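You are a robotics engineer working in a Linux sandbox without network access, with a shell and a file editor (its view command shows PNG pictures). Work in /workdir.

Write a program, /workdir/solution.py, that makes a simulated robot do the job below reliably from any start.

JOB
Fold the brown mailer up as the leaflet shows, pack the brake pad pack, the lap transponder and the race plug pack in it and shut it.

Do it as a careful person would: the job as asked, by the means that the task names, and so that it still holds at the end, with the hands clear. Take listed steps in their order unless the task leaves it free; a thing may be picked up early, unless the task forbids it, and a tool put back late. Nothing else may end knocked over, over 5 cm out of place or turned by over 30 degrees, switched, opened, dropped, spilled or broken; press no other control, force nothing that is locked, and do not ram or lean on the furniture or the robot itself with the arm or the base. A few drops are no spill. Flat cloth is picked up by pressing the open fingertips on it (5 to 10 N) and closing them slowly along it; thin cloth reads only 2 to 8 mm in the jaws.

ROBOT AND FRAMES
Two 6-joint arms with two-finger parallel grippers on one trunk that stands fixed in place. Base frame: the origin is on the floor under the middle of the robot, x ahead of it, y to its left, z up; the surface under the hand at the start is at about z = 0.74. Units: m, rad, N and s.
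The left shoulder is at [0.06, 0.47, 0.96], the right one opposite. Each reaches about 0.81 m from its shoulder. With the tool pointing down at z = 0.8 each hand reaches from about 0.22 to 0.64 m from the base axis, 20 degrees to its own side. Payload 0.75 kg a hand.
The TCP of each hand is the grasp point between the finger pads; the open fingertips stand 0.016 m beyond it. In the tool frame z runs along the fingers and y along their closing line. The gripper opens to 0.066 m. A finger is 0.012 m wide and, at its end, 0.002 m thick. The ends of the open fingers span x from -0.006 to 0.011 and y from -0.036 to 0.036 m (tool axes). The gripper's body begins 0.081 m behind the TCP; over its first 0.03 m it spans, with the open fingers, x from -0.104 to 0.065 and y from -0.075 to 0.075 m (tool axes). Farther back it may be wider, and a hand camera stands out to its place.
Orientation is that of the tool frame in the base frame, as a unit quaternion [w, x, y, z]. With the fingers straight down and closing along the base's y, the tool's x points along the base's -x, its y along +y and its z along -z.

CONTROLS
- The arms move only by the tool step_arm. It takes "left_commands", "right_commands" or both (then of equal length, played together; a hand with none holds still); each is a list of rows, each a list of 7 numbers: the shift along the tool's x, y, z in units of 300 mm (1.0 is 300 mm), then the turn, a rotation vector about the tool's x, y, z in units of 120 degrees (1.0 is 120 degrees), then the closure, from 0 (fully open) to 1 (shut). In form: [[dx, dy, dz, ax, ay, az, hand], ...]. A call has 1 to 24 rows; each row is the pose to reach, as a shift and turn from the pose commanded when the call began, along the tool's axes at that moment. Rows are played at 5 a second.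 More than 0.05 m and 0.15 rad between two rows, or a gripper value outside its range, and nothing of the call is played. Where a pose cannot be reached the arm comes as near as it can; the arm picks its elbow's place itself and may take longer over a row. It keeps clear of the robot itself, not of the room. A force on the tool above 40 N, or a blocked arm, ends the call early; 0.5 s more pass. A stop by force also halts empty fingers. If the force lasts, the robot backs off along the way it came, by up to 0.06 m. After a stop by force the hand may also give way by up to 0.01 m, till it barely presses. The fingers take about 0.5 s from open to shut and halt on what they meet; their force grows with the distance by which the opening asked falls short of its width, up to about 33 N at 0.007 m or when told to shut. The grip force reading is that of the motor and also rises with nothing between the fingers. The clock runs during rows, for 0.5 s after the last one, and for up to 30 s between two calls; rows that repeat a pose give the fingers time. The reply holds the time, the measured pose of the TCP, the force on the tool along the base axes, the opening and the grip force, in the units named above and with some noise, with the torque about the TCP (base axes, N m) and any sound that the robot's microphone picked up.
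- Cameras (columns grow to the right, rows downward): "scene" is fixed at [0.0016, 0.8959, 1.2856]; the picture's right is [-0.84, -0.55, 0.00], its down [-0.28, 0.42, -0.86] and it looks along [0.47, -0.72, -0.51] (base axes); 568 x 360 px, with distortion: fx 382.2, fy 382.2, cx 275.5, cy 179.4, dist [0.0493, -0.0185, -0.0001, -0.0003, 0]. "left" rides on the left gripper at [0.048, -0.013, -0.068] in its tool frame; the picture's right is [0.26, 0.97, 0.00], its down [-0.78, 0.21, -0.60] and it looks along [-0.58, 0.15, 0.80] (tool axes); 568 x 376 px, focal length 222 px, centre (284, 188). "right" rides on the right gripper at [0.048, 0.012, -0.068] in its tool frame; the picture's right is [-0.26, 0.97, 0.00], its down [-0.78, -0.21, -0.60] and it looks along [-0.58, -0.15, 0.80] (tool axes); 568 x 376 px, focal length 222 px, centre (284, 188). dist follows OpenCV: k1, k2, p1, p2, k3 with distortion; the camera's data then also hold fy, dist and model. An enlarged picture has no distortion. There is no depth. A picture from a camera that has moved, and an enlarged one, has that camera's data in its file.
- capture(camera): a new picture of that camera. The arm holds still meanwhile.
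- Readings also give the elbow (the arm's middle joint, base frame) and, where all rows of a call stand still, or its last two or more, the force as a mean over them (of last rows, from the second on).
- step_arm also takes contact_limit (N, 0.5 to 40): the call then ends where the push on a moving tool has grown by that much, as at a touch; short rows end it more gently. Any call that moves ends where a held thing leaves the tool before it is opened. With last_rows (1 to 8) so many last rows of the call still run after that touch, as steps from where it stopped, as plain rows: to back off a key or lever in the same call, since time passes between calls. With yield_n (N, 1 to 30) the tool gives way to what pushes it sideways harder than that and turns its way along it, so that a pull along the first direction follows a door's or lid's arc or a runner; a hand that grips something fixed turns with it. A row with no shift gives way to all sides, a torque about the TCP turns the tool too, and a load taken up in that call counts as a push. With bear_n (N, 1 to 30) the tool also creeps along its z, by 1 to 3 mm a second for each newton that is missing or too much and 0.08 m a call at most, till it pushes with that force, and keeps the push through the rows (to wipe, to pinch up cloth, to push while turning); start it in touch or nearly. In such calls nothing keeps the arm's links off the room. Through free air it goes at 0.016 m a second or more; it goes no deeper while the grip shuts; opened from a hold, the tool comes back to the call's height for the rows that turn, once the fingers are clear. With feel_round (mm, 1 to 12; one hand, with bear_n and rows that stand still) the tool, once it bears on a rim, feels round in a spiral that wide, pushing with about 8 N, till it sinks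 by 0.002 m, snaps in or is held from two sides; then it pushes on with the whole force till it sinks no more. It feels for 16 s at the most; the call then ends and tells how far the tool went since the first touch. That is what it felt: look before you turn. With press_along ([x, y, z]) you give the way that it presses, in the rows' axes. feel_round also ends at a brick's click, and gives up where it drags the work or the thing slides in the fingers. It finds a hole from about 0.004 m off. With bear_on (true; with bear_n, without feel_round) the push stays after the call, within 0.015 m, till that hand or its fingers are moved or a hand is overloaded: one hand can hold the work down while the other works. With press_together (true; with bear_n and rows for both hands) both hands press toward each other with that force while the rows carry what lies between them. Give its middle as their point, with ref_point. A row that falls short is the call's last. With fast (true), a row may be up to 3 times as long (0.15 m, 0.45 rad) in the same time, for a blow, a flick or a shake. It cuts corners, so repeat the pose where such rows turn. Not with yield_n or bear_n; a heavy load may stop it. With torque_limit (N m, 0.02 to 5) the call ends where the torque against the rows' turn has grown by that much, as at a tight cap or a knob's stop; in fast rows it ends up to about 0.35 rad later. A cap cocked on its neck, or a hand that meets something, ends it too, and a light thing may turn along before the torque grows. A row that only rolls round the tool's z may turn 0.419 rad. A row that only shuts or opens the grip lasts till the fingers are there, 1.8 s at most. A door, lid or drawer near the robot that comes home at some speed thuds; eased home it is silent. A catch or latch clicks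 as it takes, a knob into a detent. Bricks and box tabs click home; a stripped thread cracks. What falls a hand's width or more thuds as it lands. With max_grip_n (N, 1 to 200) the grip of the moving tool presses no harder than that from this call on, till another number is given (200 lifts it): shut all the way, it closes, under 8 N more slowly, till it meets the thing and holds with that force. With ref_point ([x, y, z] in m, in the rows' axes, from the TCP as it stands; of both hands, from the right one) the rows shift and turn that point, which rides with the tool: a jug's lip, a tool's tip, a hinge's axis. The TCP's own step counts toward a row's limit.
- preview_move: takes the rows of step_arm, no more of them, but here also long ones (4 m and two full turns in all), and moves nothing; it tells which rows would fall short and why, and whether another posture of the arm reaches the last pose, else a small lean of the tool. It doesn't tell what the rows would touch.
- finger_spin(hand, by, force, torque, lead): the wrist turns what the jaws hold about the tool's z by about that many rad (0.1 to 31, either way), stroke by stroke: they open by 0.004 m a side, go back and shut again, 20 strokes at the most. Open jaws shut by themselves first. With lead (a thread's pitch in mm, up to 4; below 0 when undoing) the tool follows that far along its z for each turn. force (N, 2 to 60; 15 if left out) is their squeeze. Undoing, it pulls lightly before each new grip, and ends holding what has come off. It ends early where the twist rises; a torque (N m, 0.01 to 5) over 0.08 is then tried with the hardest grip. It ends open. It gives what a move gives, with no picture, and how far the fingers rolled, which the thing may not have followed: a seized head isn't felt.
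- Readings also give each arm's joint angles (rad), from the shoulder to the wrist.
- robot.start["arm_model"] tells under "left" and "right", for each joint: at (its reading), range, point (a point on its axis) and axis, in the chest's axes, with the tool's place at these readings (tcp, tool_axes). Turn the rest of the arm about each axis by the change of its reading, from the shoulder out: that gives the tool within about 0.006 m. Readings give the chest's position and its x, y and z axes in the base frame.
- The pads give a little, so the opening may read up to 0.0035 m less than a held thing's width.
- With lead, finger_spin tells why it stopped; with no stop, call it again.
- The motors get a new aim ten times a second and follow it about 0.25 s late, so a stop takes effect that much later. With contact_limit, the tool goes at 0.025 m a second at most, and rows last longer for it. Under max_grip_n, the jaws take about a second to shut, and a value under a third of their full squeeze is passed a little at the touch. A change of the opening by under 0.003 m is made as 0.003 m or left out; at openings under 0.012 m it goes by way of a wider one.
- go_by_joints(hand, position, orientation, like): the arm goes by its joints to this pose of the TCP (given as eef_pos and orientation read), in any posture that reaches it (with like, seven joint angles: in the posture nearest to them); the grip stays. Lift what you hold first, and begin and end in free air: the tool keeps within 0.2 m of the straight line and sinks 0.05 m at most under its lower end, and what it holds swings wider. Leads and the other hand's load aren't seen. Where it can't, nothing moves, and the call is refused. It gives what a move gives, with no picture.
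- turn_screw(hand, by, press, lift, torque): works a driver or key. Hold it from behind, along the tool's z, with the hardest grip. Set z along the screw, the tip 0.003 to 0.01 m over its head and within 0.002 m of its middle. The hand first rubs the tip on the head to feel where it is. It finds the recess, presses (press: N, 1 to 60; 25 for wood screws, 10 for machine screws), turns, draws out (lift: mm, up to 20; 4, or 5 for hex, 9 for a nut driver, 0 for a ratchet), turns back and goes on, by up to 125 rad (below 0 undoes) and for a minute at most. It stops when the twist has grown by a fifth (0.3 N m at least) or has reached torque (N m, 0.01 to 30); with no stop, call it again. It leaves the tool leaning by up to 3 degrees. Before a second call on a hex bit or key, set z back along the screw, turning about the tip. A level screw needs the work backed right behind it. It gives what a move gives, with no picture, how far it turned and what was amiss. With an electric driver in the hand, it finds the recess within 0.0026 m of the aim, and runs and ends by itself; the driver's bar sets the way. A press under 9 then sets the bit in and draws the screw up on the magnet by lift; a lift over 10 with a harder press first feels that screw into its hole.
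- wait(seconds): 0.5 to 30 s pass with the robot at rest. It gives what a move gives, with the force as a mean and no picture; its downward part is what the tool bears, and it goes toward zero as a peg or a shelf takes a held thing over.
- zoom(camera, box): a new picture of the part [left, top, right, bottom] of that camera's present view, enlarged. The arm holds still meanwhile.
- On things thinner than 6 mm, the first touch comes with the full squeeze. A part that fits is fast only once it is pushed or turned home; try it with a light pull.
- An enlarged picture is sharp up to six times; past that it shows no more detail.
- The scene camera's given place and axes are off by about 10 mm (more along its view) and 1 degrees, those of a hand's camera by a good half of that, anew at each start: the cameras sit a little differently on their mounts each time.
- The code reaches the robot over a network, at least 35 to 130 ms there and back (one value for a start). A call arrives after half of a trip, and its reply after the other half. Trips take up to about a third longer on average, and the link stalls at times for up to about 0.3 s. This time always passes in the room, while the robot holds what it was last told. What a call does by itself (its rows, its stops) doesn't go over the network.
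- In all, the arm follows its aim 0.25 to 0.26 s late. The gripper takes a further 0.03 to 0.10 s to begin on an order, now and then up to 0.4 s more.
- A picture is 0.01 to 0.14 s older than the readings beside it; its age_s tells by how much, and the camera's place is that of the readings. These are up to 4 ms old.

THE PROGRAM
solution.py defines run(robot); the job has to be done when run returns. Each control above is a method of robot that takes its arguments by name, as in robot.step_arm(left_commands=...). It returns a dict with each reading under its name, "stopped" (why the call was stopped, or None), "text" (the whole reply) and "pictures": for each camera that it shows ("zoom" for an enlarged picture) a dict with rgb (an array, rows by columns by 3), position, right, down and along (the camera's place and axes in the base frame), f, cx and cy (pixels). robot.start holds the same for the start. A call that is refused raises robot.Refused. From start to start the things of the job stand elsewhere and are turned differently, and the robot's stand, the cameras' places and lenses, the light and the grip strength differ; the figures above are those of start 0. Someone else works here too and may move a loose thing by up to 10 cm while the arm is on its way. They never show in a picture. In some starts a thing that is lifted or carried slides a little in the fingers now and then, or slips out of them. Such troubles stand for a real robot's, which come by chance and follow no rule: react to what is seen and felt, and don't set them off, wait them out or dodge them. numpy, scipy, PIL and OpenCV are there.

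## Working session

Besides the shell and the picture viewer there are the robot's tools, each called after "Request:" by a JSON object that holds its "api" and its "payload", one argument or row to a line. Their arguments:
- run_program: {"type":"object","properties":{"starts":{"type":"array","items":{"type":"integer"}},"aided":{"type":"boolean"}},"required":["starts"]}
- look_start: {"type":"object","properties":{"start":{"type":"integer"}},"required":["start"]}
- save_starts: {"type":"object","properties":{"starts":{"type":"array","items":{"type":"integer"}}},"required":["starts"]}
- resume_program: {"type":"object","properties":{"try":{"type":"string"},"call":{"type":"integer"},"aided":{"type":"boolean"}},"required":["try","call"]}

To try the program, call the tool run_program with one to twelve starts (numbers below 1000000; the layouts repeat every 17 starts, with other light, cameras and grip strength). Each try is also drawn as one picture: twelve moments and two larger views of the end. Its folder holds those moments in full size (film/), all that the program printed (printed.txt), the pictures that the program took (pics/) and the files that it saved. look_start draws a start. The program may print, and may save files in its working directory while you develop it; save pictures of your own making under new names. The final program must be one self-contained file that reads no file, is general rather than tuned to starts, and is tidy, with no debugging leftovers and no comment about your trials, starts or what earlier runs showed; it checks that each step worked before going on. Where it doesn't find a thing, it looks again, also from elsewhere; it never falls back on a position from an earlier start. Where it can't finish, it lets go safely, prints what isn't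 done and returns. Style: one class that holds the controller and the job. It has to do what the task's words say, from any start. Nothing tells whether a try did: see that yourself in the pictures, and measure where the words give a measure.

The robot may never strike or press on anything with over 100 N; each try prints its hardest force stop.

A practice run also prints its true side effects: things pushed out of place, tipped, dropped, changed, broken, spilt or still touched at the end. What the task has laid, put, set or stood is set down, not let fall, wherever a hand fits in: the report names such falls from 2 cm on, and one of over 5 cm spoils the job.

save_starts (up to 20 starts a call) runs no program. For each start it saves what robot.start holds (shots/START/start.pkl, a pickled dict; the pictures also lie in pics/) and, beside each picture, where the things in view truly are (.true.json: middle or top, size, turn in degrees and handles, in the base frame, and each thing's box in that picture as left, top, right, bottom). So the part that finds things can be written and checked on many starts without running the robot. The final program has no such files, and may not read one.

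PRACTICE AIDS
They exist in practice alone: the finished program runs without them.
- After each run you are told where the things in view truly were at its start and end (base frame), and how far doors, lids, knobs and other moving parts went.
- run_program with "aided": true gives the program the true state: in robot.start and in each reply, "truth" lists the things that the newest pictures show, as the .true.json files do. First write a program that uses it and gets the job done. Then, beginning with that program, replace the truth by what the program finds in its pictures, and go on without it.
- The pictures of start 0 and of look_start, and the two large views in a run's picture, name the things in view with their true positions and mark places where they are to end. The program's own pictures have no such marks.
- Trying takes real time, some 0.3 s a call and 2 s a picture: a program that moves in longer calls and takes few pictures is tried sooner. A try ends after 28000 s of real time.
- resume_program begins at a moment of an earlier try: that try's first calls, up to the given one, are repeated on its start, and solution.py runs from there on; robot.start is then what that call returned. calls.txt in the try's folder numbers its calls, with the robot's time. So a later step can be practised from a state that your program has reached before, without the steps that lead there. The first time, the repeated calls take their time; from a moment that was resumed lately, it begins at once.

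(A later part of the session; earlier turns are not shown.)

View /tmp/a.png

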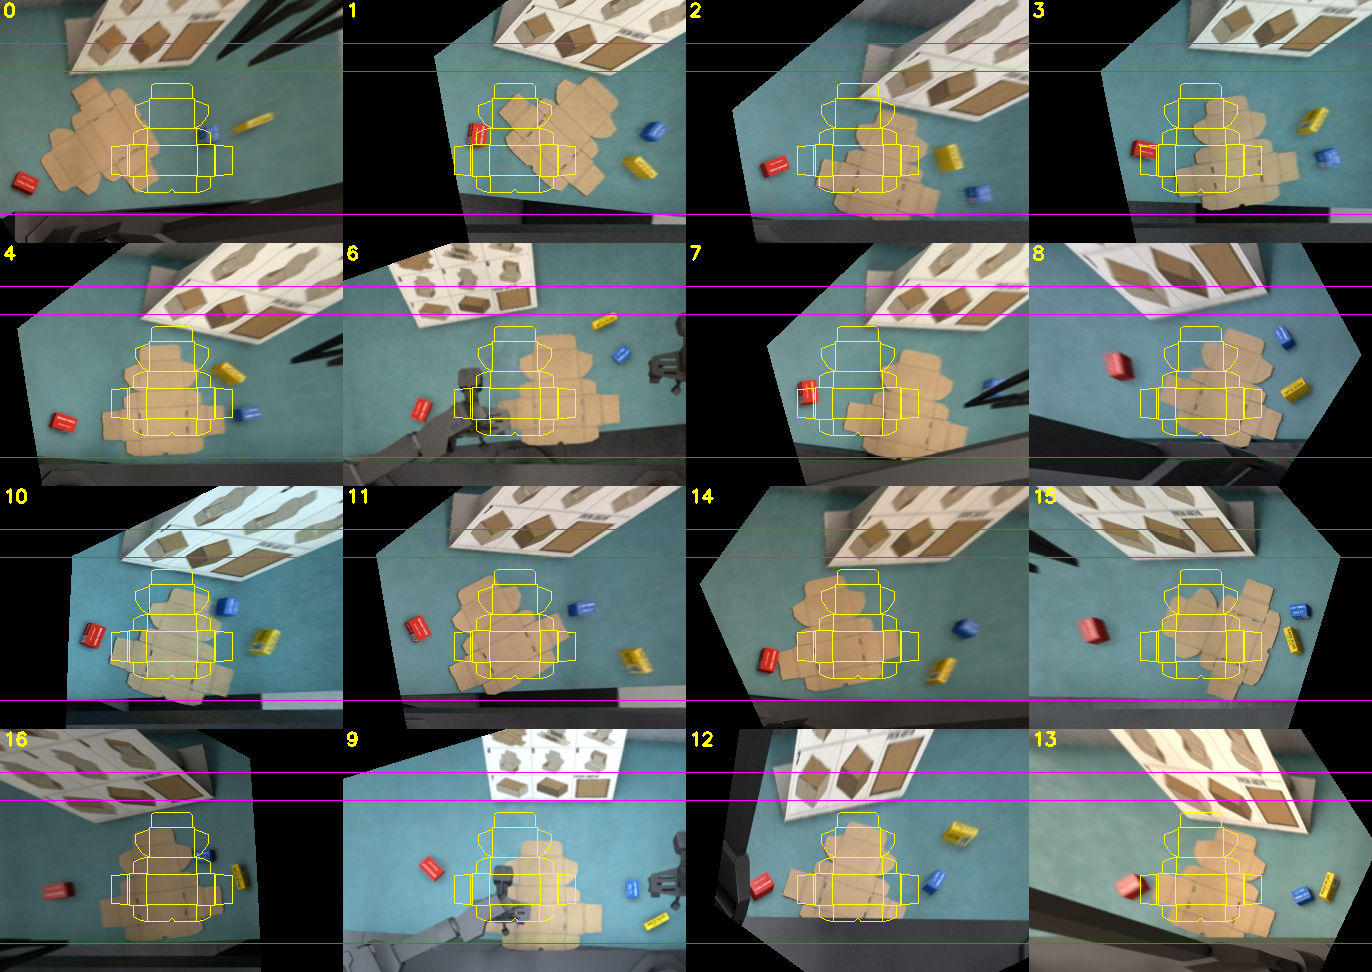

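```bash
cd /workdir && wc -l dev/*.py && cat dev/p0_head.py dev/p1_arm.py
```

```text
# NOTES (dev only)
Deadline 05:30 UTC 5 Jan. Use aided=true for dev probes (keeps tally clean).
    80 dev/ba0.py
    27 dev/base0.py
    23 dev/base1.py
    19 dev/build.py
    29 dev/cal0.py
    11 dev/dry.py
    21 dev/e1.py
    18 dev/e10.py
    57 dev/e11.py
    18 dev/e12.py
    44 dev/e13.py
    31 dev/e14.py
    60 dev/e15.py
    19 dev/e16.py
    16 dev/e2.py
    23 dev/e3.py
    27 dev/e4.py
    14 dev/e5.py
    55 dev/e6.py
    14 dev/e7.py
    14 dev/e8.py
    20 dev/e9.py
    41 dev/fing0.py
   132 dev/geo.py
    16 dev/id0.py
    24 dev/id1.py
    32 dev/kin.py
    19 dev/lib.py
    70 dev/opt.py
   208 dev/p0_head.py
   154 dev/p1_arm.py
   241 dev/p2_see.py
    35 dev/p3_start.py
   130 dev/p4_moves.py
    50 dev/p9_dev.py
    10 dev/pics.py
    15 dev/vis0.py
  1817 total
"""Folds a roll-end mailer from its flat blank, packs three things in it and shuts it.

Lengths are in metres and angles in degrees unless a name says otherwise. Places on the mailer are
given in millimetres in its own frame: u along the floor panel to the right, v towards the lid and
w up from the table.
"""
import cv2
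import numpy as np
from scipy.ndimage import map_coordinates
from scipy.optimize import least_squares
from scipy.spatial.transform import Rotation

HANDS = ("left", "right")
SIDE = {"left": -1, "right": 1}
OTHER = {"left": "right", "right": "left"}
TABLE = 0.74
UP = np.array([0.0, 0, 1])
SPRING = 16.0
HOLD = 25.0
PARK = (190, -50, 170), (15, 10, 15)
ASIDE = (235, -10, 130)

# The arm: shoulder places, links, joint ranges and how the soft joints behave.
SHOULDER = {"left": np.array([0.06, 0.47, 0.9599]), "right": np.array([0.06, -0.47, 0.9599])}
JOINT_SIGN = {"left": np.array([-1.0, 1, 1, -1, 1, -1]), "right": np.ones(6)}
UPPER_ARM, FOREARM, HAND = np.array([0.0595, 0, 0.3]), 0.3, 0.1997
JOINT_LOW = np.array([-3.02, -1.78, 0.1, -3.0, -1.78, -3.3])
JOINT_HIGH = np.array([3.02, 1.19, 3.07, 3.0, 2.16, 3.3])
ROLL_STOP = 3.02
STIFFNESS = np.array([77.0, 300, 340, 65, 150, 20])
DEAD_BAND = np.array([0.0022, 0.0117, 0.0068, 0.0015, 0.004, 0.0015])
SAG = np.array([0, 0.0026, 0.0026, 0.01, 0.008, 0])
TIP = np.array([0.003, 0, 0.016])
FULL_OPEN = 0.066

# The hand cameras on their mounts, in the tool frame.
MOUNT = {
    "left": (np.array([0.0475, -0.0125, -0.0685]),
             np.array([[0.2564, -0.7755, -0.577], [0.9666, 0.2055, 0.1532], [0, -0.597, 0.8022]])),
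    "right": (np.array([0.0475, 0.0125, -0.0685]),
              np.array([[-0.2564, -0.7755, -0.577], [0.9666, -0.2055, -0.1532], [0, -0.597, 0.8022]])),
}

# The right half of the blank: for each panel its parent, hinge point, hinge axis and outline.
CARD = 2.8
PANELS = {
    "floor": (None, (0, 0), (1, 0), [(-88.3, -54.1), (88.3, -54.1), (88.3, 54.1), (-88.3, 54.1)]),
    "front": ("floor", (0, -54.1), (-1, 0),
              [(-85, -112.8), (-10.6, -112.8), (-9.2, -107.4), (-5.3, -103.5), (0, -102.1), (5.3, -103.5),
               (9.2, -107.4), (10.6, -112.8), (85, -112.8), (85, -54.1), (-85, -54.1)]),
    "back": ("floor", (0, 54.1), (1, 0), [(-85, 54.1), (85, 54.1), (85, 113), (-85, 113)]),
    "lid": ("back", (0, 113), (1, 0), [(-77.3, 113), (77.3, 113), (77.3, 217.3), (-77.3, 217.3)]),
    "tuck": ("lid", (0, 217.3), (1, 0),
             [(72.4, 217.3), (72.4, 250.5), (70.9, 258.2), (66.5, 264.7), (60, 269.1), (52.4, 270.6), (-52.4, 270.6),
              (-60, 269.1), (-66.5, 264.7), (-70.9, 258.2), (-72.4, 250.5), (-72.4, 217.3)]),
}
SIDE_PANELS = {
    "front ear": ("front", 85, [(85, -110.8), (109.5, -109.2), (134.5, -95), (134.5, -60.4), (131.4, -57.2), (85, -57.2)]),
    "back ear": ("back", 85, [(85, 57.2), (131.4, 57.2), (134.5, 60.4), (134.5, 95), (109.5, 109.2), (85, 110.8)]),
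    "outer": ("floor", 88.3, [(88.3, -55.4), (147.4, -55.4), (147.4, 55.4), (88.3, 55.4)]),
    "top": ("outer", 147.4, [(147.4, -51.1), (154, -51.1), (154, 51.1), (147.4, 51.1)]),
    "inner": ("top", 154, [(154, -51.1), (210.5, -48.3), (210.5, 48.3), (154, 51.1)]),
    "wing": ("lid", 77.3, [(77.3, 115), (82, 115.7), (92.9, 120.1), (103, 127.6), (115.2, 141.3), (126.9, 159.6),
                           (126.9, 193.6), (77.3, 211)]),
}
for _side, _word in ((-1, "left "), (1, "right ")):
    for _name, (_parent, _u, _outline) in SIDE_PANELS.items():
        PANELS[_word + _name] = (_word + _parent if _parent in SIDE_PANELS else _parent, (_side * _u, 0), (0, -_side),
                                 [(_side * u, v) for u, v in _outline][::_side])
SLOTS = [[(a * u, b * v) for u, v in ((79.2, 17), (79.2, 39.5), (83.8, 39.5), (83.8, 17))][::a * b]
         for a in (-1, 1) for b in (-1, 1)]


def rx(a):
    c, s = np.cos(a), np.sin(a)
    return np.array([[1.0, 0, 0], [0, c, -s], [0, s, c]])


def ry(a):
    c, s = np.cos(a), np.sin(a)
    return np.array([[c, 0, s], [0, 1.0, 0], [-s, 0, c]])


def rz(a):
    c, s = np.cos(a), np.sin(a)
    return np.array([[c, -s, 0], [s, c, 0], [0, 0, 1.0]])


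def turn(vector):
    return cv2.Rodrigues(np.array(vector, float))[0]


def turn_vector(matrix):
    return Rotation.from_matrix(matrix).as_rotvec()


def unit(vector):
    vector = np.asarray(vector, float)
    return vector / np.linalg.norm(vector, axis=-1, keepdims=True)


def wrap(angle):
    return (angle + np.pi) % (2 * np.pi) - np.pi


def lean(towards, tilt, roll=0.0):
    """Tool axes with the fingers tilted from straight down towards an azimuth, then rolled."""
    return rz(np.radians(towards)) @ ry(np.radians(180 - tilt)) @ rz(np.radians(roll))


def chain(hand, q):
    """The TCP, the tool axes and each joint's point and axis at these joint angles."""
    r0 = rz(q[0])
    r1 = r0 @ ry(q[1])
    r2 = r1 @ ry(q[2])
    r3 = r2 @ rz(q[3])
    r4 = r3 @ ry(q[4])
    axes = r4 @ rz(q[5])
    elbow = SHOULDER[hand] + r1 @ UPPER_ARM
    wrist = elbow + r2[:, 2] * FOREARM
    points = np.array([SHOULDER[hand], SHOULDER[hand], elbow, wrist, wrist, wrist])
    hinges = np.array([r0[:, 2], r0[:, 1], r0[:, 1], r2[:, 2], r3[:, 1], r4[:, 2]])
    return wrist + axes[:, 2] * HAND, axes, points, hinges


def weight_torque(hand, q):
    """The torque of the arm's own weight on each joint."""
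    tcp, _, points, hinges = chain(hand, q)
    middles = [(points[1] + points[2]) / 2, (points[2] + points[3]) / 2, 0.55 * points[3] + 0.45 * tcp]
    torque = np.zeros(6)
    for middle, weight, joints in zip(middles, (7.8, 5.9, 7.8), (2, 3, 6)):
        arm = middle - points[:joints]
        torque[:joints] += weight * (arm[:, 0] * hinges[:joints, 1] - arm[:, 1] * hinges[:joints, 0])
    return torque


def solve_joints(hand, tcp, axes, near):
    """The joint angles nearest to `near` that reach this pose, or None."""
    w = tcp - axes[:, 2] * HAND - SHOULDER[hand]
    reach, upper = np.hypot(w[0], w[1]), np.linalg.norm(UPPER_ARM)
    crank = np.arctan2(UPPER_ARM[0], UPPER_ARM[2])
    cosine = (reach ** 2 + w[2] ** 2 - upper ** 2 - FOREARM ** 2) / (2 * upper * FOREARM)
    if abs(cosine) > 0.995:
        return None
    bend = np.arccos(cosine)
    q0, q2 = np.arctan2(w[1], w[0]), bend + crank
    q1 = np.arctan2(reach, w[2]) - np.arctan2(FOREARM * np.sin(bend), upper + FOREARM * np.cos(bend)) - crank
    m = (rz(q0) @ ry(q1 + q2)).T @ axes
    q3, q4, q5 = np.arctan2(m[1, 2], m[0, 2]), np.arccos(np.clip(m[2, 2], -1, 1)), np.arctan2(m[2, 1], -m[2, 0])
    both = [near + wrap(np.array(q) - near) for q in ((q0, q1, q2, q3, q4, q5), (q0, q1, q2, q3 + np.pi, -q4, q5 + np.pi))]
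    return min(both, key=lambda q: np.abs(q - near).sum())


def panel_frames(angles, base="floor"):
    """For each panel the shift and turn from its place on the flat blank to its folded place, with `base` lying flat."""
    frames = {"floor": (np.zeros(3), np.eye(3))}
    for name, (parent, point, axis, _) in PANELS.items():
        if parent:
            shift, axes = frames[parent]
            hinge, fold = np.array([*point, CARD / 2]), turn(np.array([*axis, 0]) * np.radians(angles[name]))
            frames[name] = (shift + axes @ (hinge - fold @ hinge), axes @ fold)
    origin, back = frames[base]
    return {name: ((shift - origin) @ back, back.T @ axes) for name, (shift, axes) in frames.items()}


def project(view, points):
    """Pixel places and depths of points in a picture."""
    d = (points - view["at"]) @ view["axes"]
    depth = d[..., 2]
    x, y = d[..., 0] / np.maximum(depth, 1e-3), d[..., 1] / np.maximum(depth, 1e-3)
    if "dist" in view:
        k1, k2, p1, p2, k3 = view["dist"][:5]
        r2 = np.minimum(x * x + y * y, 1.5)
        gain = 1 + r2 * (k1 + r2 * (k2 + r2 * k3))
        x, y = x * gain + 2 * p1 * x * y + p2 * (r2 + 2 * x * x), y * gain + p1 * (r2 + 2 * y * y) + 2 * p2 * x * y
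    return np.stack([view["cx"] + view["f"] * x, view["cy"] + view.get("fy", view["f"]) * y], -1), depth


def sample(image, pixels):
    """Interpolated values of an image; NaN outside it."""
    where = [pixels[..., 1] - 0.5, pixels[..., 0] - 0.5]
    if image.ndim == 2:
        return map_coordinates(image, where, order=1, cval=np.nan)
    return np.stack([map_coordinates(image[..., k], where, order=1, cval=np.nan) for k in range(image.shape[2])], -1)


class Stuck(Exception):
    """A step did not work and cannot be made good."""


class Packer:
    def __init__(self, robot):
        self.robot = robot
        self.reading = robot.start
        self.closure = {h: 0.0 for h in HANDS}
        self.error = {h: np.zeros(18) for h in HANDS}
        self.scene_error = np.zeros(6)
        arm = np.r_[0.006, 0.008, 0.008, 0.02, 0.035, 0.035, [0.004] * 3, [0.006] * 3, [0.008] * 3, 0.001, 0.001, 0.003]
        self.belief = np.zeros(45), np.diag(np.r_[1, 1, 1, arm, arm, [0.012] * 3, [0.015] * 3] ** -2.0)
        self.servo = {h: np.r_[DEAD_BAND, SAG] for h in HANDS}
        self.bearing = {h: None for h in HANDS}
        self.servo_log = {h: [] for h in HANDS}
        self.aim = {h: chain(h, self.joints(h) - SAG * weight_torque(h, self.joints(h)))[:2] for h in HANDS}
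        self.goal = {h: self.tip(h) for h in HANDS}
        self.place = np.zeros(3)
        self.angles = {name: 0.0 for name in PANELS}
        self.base = "floor"

    # ---------------------------------------------------------------- the arms

    def joints(self, hand):
        """The joint angles as read, sharpened with the finer reading of the TCP."""
        q = np.array(self.reading[hand + "_joint angles"])[[0, 1, 3, 4, 5, 6]] * JOINT_SIGN[hand]
        tcp, _, points, hinges = chain(hand, q)
        jacobian = np.cross(hinges, tcp - points).T
        miss = np.array(self.reading[hand + "_eef_pos"]) - tcp
        return q + jacobian.T @ np.linalg.solve(jacobian @ jacobian.T + 0.02 * np.eye(3), miss)

    def true_tool(self, hand, q, error=None, torque=None):
        """Where the TCP and the tool axes really are when the joints read q."""
        e = self.error[hand] if error is None else error
        bent = q + e[:6]
        bent[[1, 2, 4]] += e[15:18] * (weight_torque(hand, q) if torque is None else torque)[[1, 2, 4]]
        tcp, axes = chain(hand, bent)[:2]
        return tcp + e[6:9], axes

    def tip(self, hand):
        """The place between the fingertips and the tool axes, as they really are."""
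        tcp, axes = self.true_tool(hand, self.joints(hand))
        return tcp + axes @ TIP, axes

    def joints_for(self, hand, tip, axes, near):
        """The joint readings that put the fingertips at this pose, or None where they cannot."""
        e = self.error[hand]
        q = solve_joints(hand, tip - axes @ TIP - e[6:9], axes, near + e[:6])
        if q is None:
            return None
        q = q - e[:6]
        q[[1, 2, 4]] -= e[15:18] * weight_torque(hand, q)[[1, 2, 4]]
        if np.any((q < JOINT_LOW) | (q > JOINT_HIGH)):
            return None
        return np.r_[q[:5], np.clip(q[5], -ROLL_STOP, ROLL_STOP)]

    def line(self, hand, tip=None, axes=None, gap=None, speed=0.14, push=None, start=None):
        """Rows (tip, axes, closure, push) along a straight line from the last goal or from `start`."""
        p0, r0, c0 = start[:3] if start else (*self.goal[hand], self.closure[hand])
        tip, axes = p0 if tip is None else np.asarray(tip, float), r0 if axes is None else axes
        closure = c0 if gap is None else float(np.clip(1 - gap / FULL_OPEN, 0, 1))
        swing = turn_vector(r0.T @ axes)
        count = int(np.ceil(max(np.linalg.norm(tip - p0) / (speed * 0.2), np.linalg.norm(swing) / 0.11, 1)))
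        return [(p0 + (tip - p0) * s, r0 @ turn(swing * s), closure, push) for s in np.arange(1, count + 1) / count]

    def route(self, hand, stops):
        """Rows through several stops, each a dict of the arguments of `line`."""
        rows = []
        for stop in stops:
            rows += self.line(hand, start=rows[-1] if rows else None, **stop)
        return rows

    def commands(self, hand, rows):
        """The poses to command so that the soft joints follow these rows in spite of friction and sag."""
        band, sag = self.servo[hand][:6], self.servo[hand][6:]
        q, out = self.joints(hand), []
        rest, lead = self.bearing[hand] or (q, np.zeros(6))
        for tip, axes, closure, push in rows:
            q = self.joints_for(hand, tip, axes, q)
            if q is None:
                raise Stuck("the %s arm cannot reach %s" % (hand, np.round(tip, 3)))
            moving = np.abs(q - rest) > 0.0006
            lead = np.where(moving, np.sign(q - rest), lead)
            rest = np.where(moving, q, rest)
            torque = weight_torque(hand, q)
            aim = q + lead * band - sag * torque
            if push is not None:
                tcp, _, points, hinges = chain(hand, q)
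                aim += np.cross(hinges, tcp + axes @ TIP - points) @ push / STIFFNESS
            out.append((*chain(hand, aim)[:2], closure, q, lead, torque))
        self.bearing[hand] = None if rows[-1][3] is None else (rest, lead)
        return out

    def play(self, free=False, squeeze=None, **paths):
        """Runs the rows of one hand or both. With `free` nothing is touched, and the servo model learns."""
        count = max(len(rows) for rows in paths.values())
        paths = {h: rows + rows[-1:] * (count - len(rows)) for h, rows in paths.items()}
        plans = {h: self.commands(h, rows) for h, rows in paths.items()}
        steps, before = [], {h: self.aim[h] for h in plans}
        for k in range(count):
            now = {h: plans[h][k] for h in plans}
            swings = {h: turn_vector(before[h][1].T @ now[h][1]) for h in plans}
            parts = int(np.ceil(max(max(np.linalg.norm(now[h][0] - before[h][0]) / 0.047,
                                        np.linalg.norm(swings[h]) / 0.143, 1) for h in plans)))
            for s in np.arange(1, parts + 1) / parts:
                steps.append({h: (before[h][0] + (now[h][0] - before[h][0]) * s, before[h][1] @ turn(swings[h] * s),
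                                  now[h][2]) for h in plans})
            before = now
        for h, rows in paths.items():
            self.goal[h], self.closure[h] = rows[-1][:2], rows[-1][2]
        size = int(np.ceil(len(steps) / np.ceil(len(steps) / 24)))
        for first in range(0, len(steps), size):
            self.send(steps[first:first + size], squeeze)
        if free:
            for h in plans:
                self.learn_servo(h, plans[h])

    def send(self, steps, squeeze=None):
        calls = {} if squeeze is None else {"max_grip_n": float(squeeze)}
        for h in steps[0]:
            tcp, axes = self.aim[h]
            calls[h + "_commands"] = [
                [*map(float, axes.T @ (s[h][0] - tcp) / 0.3), *map(float, turn_vector(axes.T @ s[h][1]) / np.radians(120)),
                 float(s[h][2])] for s in steps]
            self.aim[h] = steps[-1][h][:2]
        self.reading = self.robot.step_arm(**calls)
        notes = self.reading["text"].split("time:")[0] + " ".join(k for k in self.reading if "reach" in k)
        if self.reading["stopped"] or "reach" in notes:
            self.trouble(self.reading["text"])
            for h in HANDS:
                if h in steps[0] or h in (self.reading["stopped"] or ""):
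                    self.aim[h] = chain(h, self.joints(h))[:2]

    def learn_servo(self, hand, plan):
        """Fits each joint's dead band and sag to where free moves have come to rest."""
        q, lead, torque = plan[-1][3:]
        aim = solve_joints(hand, *self.aim[hand], q)
        if aim is None or len(plan) < 3:
            return
        steady = (lead * (q - plan[max(len(plan) - 5, 0)][3]) > 0.012) & (abs(q[4]) > 0.25)
        self.servo_log[hand].append((self.joints(hand) - aim, lead, torque, steady))
        miss, lead, torque, steady = (np.array(column) for column in zip(*self.servo_log[hand]))
        for j, noise in ((0, 0.002), (1, 0.0015), (2, 0.002), (4, 0.0035)):
            rows = np.c_[-lead[:, j], torque[:, j]][steady[:, j]] / noise
            prior = np.diag([1 / (0.25 * DEAD_BAND[j]), 1 / (0.3 * SAG[j] + 1e-9)])
            wanted = np.r_[miss[steady[:, j], j] / noise, prior @ [DEAD_BAND[j], SAG[j]]]
            self.servo[hand][[j, 6 + j]] = np.linalg.lstsq(np.vstack([rows, prior]), wanted, rcond=None)[0]

    def move(self, hand, tip=None, axes=None, gap=None, speed=0.14, push=None, free=False):
        self.play(free=free, **{hand: self.line(hand, tip, axes, gap, speed, push)})

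    def settle(self, hand, within=0.0008, tries=3):
        """Works the fingertips onto their goal in free air."""
        tip, axes = self.goal[hand]
        for _ in range(tries):
            if np.linalg.norm(self.tip(hand)[0] - tip) < within:
                break
            self.play(**{hand: [(tip, axes, self.closure[hand], None)] * 2})

    def grip(self, hand, gap, squeeze=None, rows=3):
        closure = float(np.clip(1 - gap / FULL_OPEN, 0, 1))
        self.closure[hand] = closure
        self.send([{hand: (*self.aim[hand], closure)}] * rows, squeeze)

    def jump(self, hand, tip, axes, near=None):
        """Goes to a pose by the joints, after which the commanded pose is known exactly."""
        q = self.joints_for(hand, np.asarray(tip, float), axes, self.joints(hand) if near is None else near)
        if q is None:
            raise Stuck("the %s arm cannot reach %s" % (hand, np.round(tip, 3)))
        tcp, aimed = chain(hand, q - self.servo[hand][6:] * weight_torque(hand, q))[:2]
        x, y, z, w = map(float, Rotation.from_matrix(aimed).as_quat())
        self.reading = self.robot.go_by_joints(hand=hand, position=list(map(float, tcp)), orientation=[w, x, y, z],
                                               like=list(map(float, np.insert(q * JOINT_SIGN[hand], 2, 0))))
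        self.aim[hand], self.goal[hand], self.bearing[hand] = (tcp, aimed), (np.asarray(tip, float), axes), None
```

```bash
cd /workdir && cat dev/p2_see.py dev/p3_start.py
```

```text
    # ---------------------------------------------------------------- the cameras

    def view_of(self, camera, picture):
        """A picture with all that is needed to place its camera."""
        view = {k: picture[k] for k in ("f", "fy", "cx", "cy", "dist") if k in picture}
        axes = Rotation.from_matrix(np.c_[picture["right"], picture["down"], picture["along"]]).as_matrix()
        view.update(camera=camera, given=(np.array(picture["position"]), axes),
                    image=cv2.GaussianBlur(picture["rgb"].astype(np.float32), (0, 0), 0.6))
        if camera in HANDS:
            q = self.joints(camera)
            view.update(q=q, torque=weight_torque(camera, q), read=chain(camera, q)[:2],
                        gap=self.reading[camera + "_gripper_width"])
        return self.posed(view)

    def posed(self, view, error=None):
        """Sets the camera's corrected place and axes in a view."""
        camera, (at, axes) = view["camera"], view["given"]
        if camera == "scene":
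            e = self.scene_error if error is None else error
            view.update(at=at + e[:3], axes=turn(e[3:]) @ axes)
            return view
        e = self.error[camera] if error is None else error
        tcp, tool = self.true_tool(camera, view["q"], e, view["torque"])
        read_tcp, read_tool = view["read"]
        view.update(at=tcp + tool @ (read_tool.T @ (at - read_tcp) + e[9:12]),
                    axes=tool @ turn(e[12:15]) @ read_tool.T @ axes, tool=(tcp, tool))
        return view

    def look(self, camera, box=None):
        if box is None:
            reply = self.robot.capture(camera=camera)
        else:
            reply = self.robot.zoom(camera=camera, box=[int(b) for b in box])
        self.seen = reply
        return self.view_of(camera, reply["pictures"][camera if box is None else "zoom"])

    @staticmethod
    def colours(image):
        """Masks of card colour and of table colour."""
        r, g, b = np.moveaxis(np.nan_to_num(image) + 1.0, -1, 0)
        card = (r > 1.17 * b) & (r > 0.99 * g) & (r < 1.5 * g) & (r < 2.6 * b) & (r > 55)
        table = (g > 1.12 * r) & (b > 1.03 * r) & (b < 1.35 * g) & (g > 35)
        return card, table

    # ---------------------------------------------------------------- the mailer's frame

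    def frame(self, place=None):
        x, y, yaw = self.place if place is None else place
        return np.array([x, y, TABLE]), rz(yaw)

    def at(self, u, v, w):
        """A place on the mailer in the base frame."""
        origin, axes = self.frame()
        return origin + axes @ np.array([u, v, w], float) / 1000

    def local(self, point):
        origin, axes = self.frame()
        return (point - origin) @ axes * 1000

    # ---------------------------------------------------------------- finding the flat blank

    def find_blank(self, views):
        """Matches the blank's shape against the card and table colours seen on the table top."""
        cell = 0.005
        xs, ys = np.arange(-0.2, 1.1, cell), np.arange(-0.8, 0.8, cell)
        grid = np.stack([*np.meshgrid(xs, ys, indexing="ij"), np.full((len(xs), len(ys)), TABLE)], -1)
        evidence = np.zeros(grid.shape[:2], np.float32)
        for view in views:
            pixels, depth = project(view, grid)
            card, table = self.colours(sample(view["image"], pixels))
            evidence += (card * 1.0 - table) * (depth > 0.05)
        evidence = np.clip(evidence, -1, 1)
        best = (-np.inf, None)
        for yaw in np.radians(np.arange(0, 360, 3)):
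            shape = np.zeros((125, 125), np.uint8)
            for _, _, _, outline in PANELS.values():
                corners = np.array(outline) @ rz(yaw)[:2, :2].T / (1000 * cell) + 62
                cv2.fillPoly(shape, [np.round(corners[:, ::-1] * 16).astype(np.int32)], 1, shift=4)
            template = 2.0 * shape - cv2.dilate(shape, np.ones((11, 11), np.uint8))
            score = cv2.matchTemplate(evidence, template.astype(np.float32), cv2.TM_CCORR) / np.abs(template).sum()
            i, j = np.unravel_index(score.argmax(), score.shape)
            if score[i, j] > best[0]:
                best = (score[i, j], np.array([xs[i + 62], ys[j + 62], wrap(yaw)]))
        return best

    @staticmethod
    def blank_edges(step=5.0):
        """Points along the cut edges of the blank's upper face and the directions out of the card there."""
        outlines = [np.array(panel[3], float) for panel in PANELS.values()]
        points, normals = [], []
        for outline in outlines + [np.array(slot, float) for slot in SLOTS]:
            for a, b in zip(outline, np.roll(outline, -1, 0)):
                count = int(np.linalg.norm(b - a) / step + 0.3)
                normal = unit([b[1] - a[1], a[0] - b[0]])
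                for s in (np.arange(count) + 0.5) / max(count, 1):
                    p = a + (b - a) * s
                    covered = any(cv2.pointPolygonTest(o.astype(np.float32), tuple(p + 2.5 * normal), False) >= 0
                                  for o in outlines)
                    slot = 79 < abs(p[0]) < 84 and abs(p[1]) < 40
                    tab = abs(p[0]) > 210 and 15 < abs(p[1]) < 41
                    if slot or not (covered or tab):
                        points.append([*p, CARD])
                        normals.append([*normal, 0])
        return np.array(points) / 1000, np.array(normals)

    def finger_mask(self, view, margin=0.003):
        """Where the hand's own fingers lie in its picture."""
        mask = np.zeros(view["image"].shape[:2], np.uint8)
        if view["camera"] in HANDS:
            tcp, tool = view["tool"]
            for side in (-1, 1):
                corners = np.array([(x + np.sign(x) * margin, side * (view["gap"] / 2 + y + d * margin), z)
                                    for z, xs, ys in ((0.016 + margin, (-0.003, 0.008), (0, 0.002)),
                                                      (-0.035, (-0.02, 0.022), (0.005, 0.026)),
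                                                      (-0.05, (-0.025, 0.028), (0.007, 0.028)))
                                    for x in xs for y, d in zip(ys, (-1, 1))])
                pixels = project(view, tcp + corners @ tool.T)[0]
                cv2.fillConvexPoly(mask, cv2.convexHull(np.clip(pixels, -4000, 4000).astype(np.int32)), 1)
        return mask > 0

    def scan(self, view, points, normals, reach):
        """Image profiles across model edges: the offsets along them, their pixels and colours, and their directions."""
        pixels, depth = project(view, points)
        along = project(view, points + 1e-4 * normals[1])[0] - pixels
        across = unit(np.c_[along[:, 1], -along[:, 0]] + 1e-12)
        scale = ((project(view, points + 1e-4 * normals[0])[0] - pixels) * across).sum(1) / 1e-4
        across *= np.sign(scale)[:, None]
        width = np.clip(reach * view["f"] / np.maximum(depth, 0.02), 1.5, 45)
        span = np.ceil(np.percentile(width[depth > 0.02], 90) if (depth > 0.02).any() else 2)
        offsets = np.arange(-span - 3, span + 3.1, 0.5)
        profile = sample(view["image"], pixels[:, None] + offsets[None, :, None] * across[:, None])
        return offsets, pixels, profile, across, width, (depth > 0.02) & (np.abs(scale) * depth / view["f"] > 0.2)

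    @staticmethod
    def peaks(strength, offsets, width):
        """The offset of the strongest edge in each profile, to a part of a pixel, and its strength."""
        strength = np.nan_to_num(strength)
        rows = np.arange(len(strength))
        best = np.clip((strength * (np.abs(offsets) <= width[:, None])).argmax(1), 1, len(offsets) - 2)
        a, b, c = strength[rows, best - 1], strength[rows, best], strength[rows, best + 1]
        shift = np.clip(0.5 * (a - c) / np.minimum(a - 2 * b + c, -1e-6), -1, 1)
        return offsets[best] + 0.5 * shift, np.where((b >= a) & (b >= c), b, 0)

    def match_blank(self, view, edges, reach):
        """Finds the flat blank's edges near where the model puts them."""
        origin, axes = self.frame()
        out = edges[1] @ axes.T
        offsets, pixels, profile, across, width, usable = self.scan(
            view, origin + edges[0] @ axes.T, (out, np.cross([0, 0, 1], out)), reach)
        red = profile[..., 0]
        card = self.colours(profile[:, 1:-11])[0] & ~self.colours(profile[:, 9:-3])[0] | \
            self.colours(profile[:, 1:-11])[0] & (red[:, 9:-3] < 0.7 * red[:, 1:-11])
        shift, strength = self.peaks(card * (red[:, 5:-7] - red[:, 7:-5]) / (red[:, 1:-11] + 10), offsets[6:-6], width)
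        found = pixels + across * shift[:, None]
        usable &= (strength > 0.06) & ~(sample(self.finger_mask(view).astype(np.float32), found) != 0)
        return np.flatnonzero(usable), found[usable], across[usable]

    def finger_edges(self, gap):
        """Points on the fingertips' outlines in the tool frame, with the directions along them and out of them."""
        points, along, out = [], [], []
        for side in (-1, 1):
            near, far = np.array([0.008, gap / 2 - 0.0001, 0.016]), np.array([-0.002, gap / 2 - 0.0001, 0.016])
            for a, d, away in ((near + [0.0004, 0.0028, -0.002], [0.0051, 0.0116, -0.026], [1, 0.3, 0.3]),
                               (far + [-0.0007, 0.0002, -0.002], [-0.0099, 0.0028, -0.028], [0, -1, 0]),
                               (near - [0.0015, 0, 0], [-0.007, 0, 0], [0, -1, 0.3])):
                for s in np.linspace(0, 1, 10):
                    points.append((a + s * np.array(d)) * [1, side, 1])
                    along.append(unit(d) * [1, side, 1])
                    out.append(unit(away) * [1, side, 1])
        return np.array(points), np.array(along), np.array(out)

    def match_fingers(self, view, reach):
        tcp, tool = view["tool"]
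        points, along, out = self.finger_edges(view["gap"])
        offsets, pixels, profile, across, width, usable = self.scan(
            view, tcp + points @ tool.T, (out @ tool.T, along @ tool.T), reach)
        light = profile[..., 1]
        dark = light[:, :-12] < 0.62 * light[:, 12:]
        shift, strength = self.peaks(dark * (light[:, 7:-5] - light[:, 5:-7]), offsets[6:-6], width)
        usable &= strength > 6
        return points[usable], (pixels + across * shift[:, None])[usable], across[usable]

    def find_mount(self, view):
        """A first estimate of the hand camera's shift on its mount, from where its open fingers appear."""
        hand = view["camera"]
        light = np.log(view["image"][..., 1] + 12)
        tcp, tool = view["tool"]
        points, along, out = self.finger_edges(view["gap"])
        world = tcp + points @ tool.T
        pixels = project(view, world)[0]
        tangent = project(view, world + 1e-4 * along @ tool.T)[0] - pixels
        across = unit(np.c_[tangent[:, 1], -tangent[:, 0]])
        across *= np.sign(((project(view, world + 1e-4 * out @ tool.T)[0] - pixels) * across).sum(1))[:, None]
        best = np.zeros(3)
        for step, count, width in ((0.0015, 11, 3.0), (0.0005, 4, 1.5)):
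            steps = np.arange(-count, count + 1) * step
            shifts = best + np.stack(np.meshgrid(steps, steps, steps), -1).reshape(-1, 3)
            pixels = project(view, world[None] - (shifts @ tool.T)[:, None])[0]
            width *= view["f"] / 222
            contrast = np.nan_to_num(sample(light, pixels + width * across) - sample(light, pixels - width * across))
            best = shifts[np.clip(contrast, -0.5, 0.7).sum(1).argmax()]
        self.error[hand][9:12] += best

    def calibrate(self, views, finger_views=(), reaches=(0.016, 0.01, 0.006, 0.003, 0.002), keep=False):
        """Fits the blank's place and the errors of the arms and cameras to the edges in the pictures."""
        edges = self.blank_edges()
        mean, information = self.belief
        part = {"left": slice(3, 21), "right": slice(21, 39), "scene": slice(39, 45)}
        x = np.r_[self.place, self.error["left"], self.error["right"], self.scene_error]
        for reach in reaches:
            matches = [(v, False, self.match_blank(self.posed(v), edges, reach)) for v in views]
            matches += [(v, True, self.match_fingers(self.posed(v), min(reach / 4, 0.002))) for v in finger_views]

            def miss(values, view, fingers, match):
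                self.posed(view, values[part[view["camera"]]])
                origin, axes = view["tool"] if fingers else self.frame(values[:3])
                points = origin + (match[0] if fingers else edges[0][match[0]]) @ axes.T
                return ((project(view, points)[0] - match[1]) * match[2]).sum(1)

            for _ in range(4):
                normal, gradient = information.copy(), information @ (x - mean)
                for view, fingers, match in matches:
                    if len(match[0]) < 8:
                        continue
                    free = np.r_[0:3, part[view["camera"]]]
                    r = miss(x, view, fingers, match)
                    slope = np.array([miss(x + 1e-5 * np.eye(45)[k], view, fingers, match) - r for k in free]).T / 1e-5
                    noise = max(0.5, reach * 250)
                    weight = 1 / (1 + (r / noise) ** 2) / (noise ** 2 * max(len(r) / 25, 1))
                    normal[np.ix_(free, free)] += slope.T @ (slope * weight[:, None])
                    gradient[free] += slope.T @ (r * weight)
                x = x - np.linalg.solve(normal, gradient)
            self.place, self.scene_error = x[:3].copy(), x[39:].copy()
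            self.error = {h: x[part[h]].copy() for h in HANDS}
        if keep:
            information = np.eye(45)
            information[3:, 3:] = normal[3:, 3:] - normal[3:, :3] @ np.linalg.solve(normal[:3, :3], normal[:3, 3:])
            self.belief = x, information
        self.goal = {h: self.tip(h) for h in HANDS}
        return [(len(m[0]), float(np.median(np.abs(miss(x, v, f, m)))) if len(m[0]) else np.inf) for v, f, m in matches]

    def lean(self, hand, towards, tilt, roll=0.0):
        """Tool axes in the mailer's frame, written for the right hand and mirrored for the left.

        `towards` is 0 for fingers that point inwards along u and 90 for fingers that point to the lid.
        """
        side = SIDE[hand]
        return lean(np.degrees(self.place[2]) + 90 + side * (90 - towards), tilt, side * roll)

    def spot(self, hand, u, v, w):
        """A place on the mailer with u counted towards this hand's side."""
        return self.at(SIDE[hand] * u, v, w)

    def towards(self, hand, u, v, w):
        return rz(self.place[2]) @ np.array([SIDE[hand] * u, v, w], float)

    def survey(self):
        start = self.robot.start["pictures"]
        self.scene0 = start["scene"]
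        self.views = [self.view_of(c, start[c]) for c in ("scene", *HANDS)]
        for view in self.views[1:]:
            self.find_mount(view)
            self.posed(view)
        score, self.place = self.find_blank(self.views)
        self.calibrate(self.views, self.views[1:])
        for h in HANDS:
            self.jump(h, [0.3, -SIDE[h] * 0.2, 0.97], lean(SIDE[h] * 50, 10))
        fingers = []
        for k, (x, y, z, az, tilt, roll) in enumerate(((0.30, 0.12, 0.92, 50, 5, 0), (0.27, 0.12, 0.84, 20, 20, 0), (0.36, 0.12, 0.85, 90, 35, 90),
                                          (0.36, 0.17, 0.83, 90, 30, 0), (0.47, 0.15, 0.86, 100, 20, 0), (0.36, 0.15, 0.88, 60, 10, 70))):
            self.play(free=True, **{h: self.line(h, [x, -SIDE[h] * y, z], lean(SIDE[h] * az, tilt, SIDE[h] * roll)) for h in HANDS})
            self.views += [self.look(h) for h in HANDS]
            if k == 2:
                fingers = [self.look(h, [164, 105, 404, 264]) for h in HANDS]
        print([(a, round(b, 2)) for a, b in self.calibrate(self.views, fingers, keep=True)])
```

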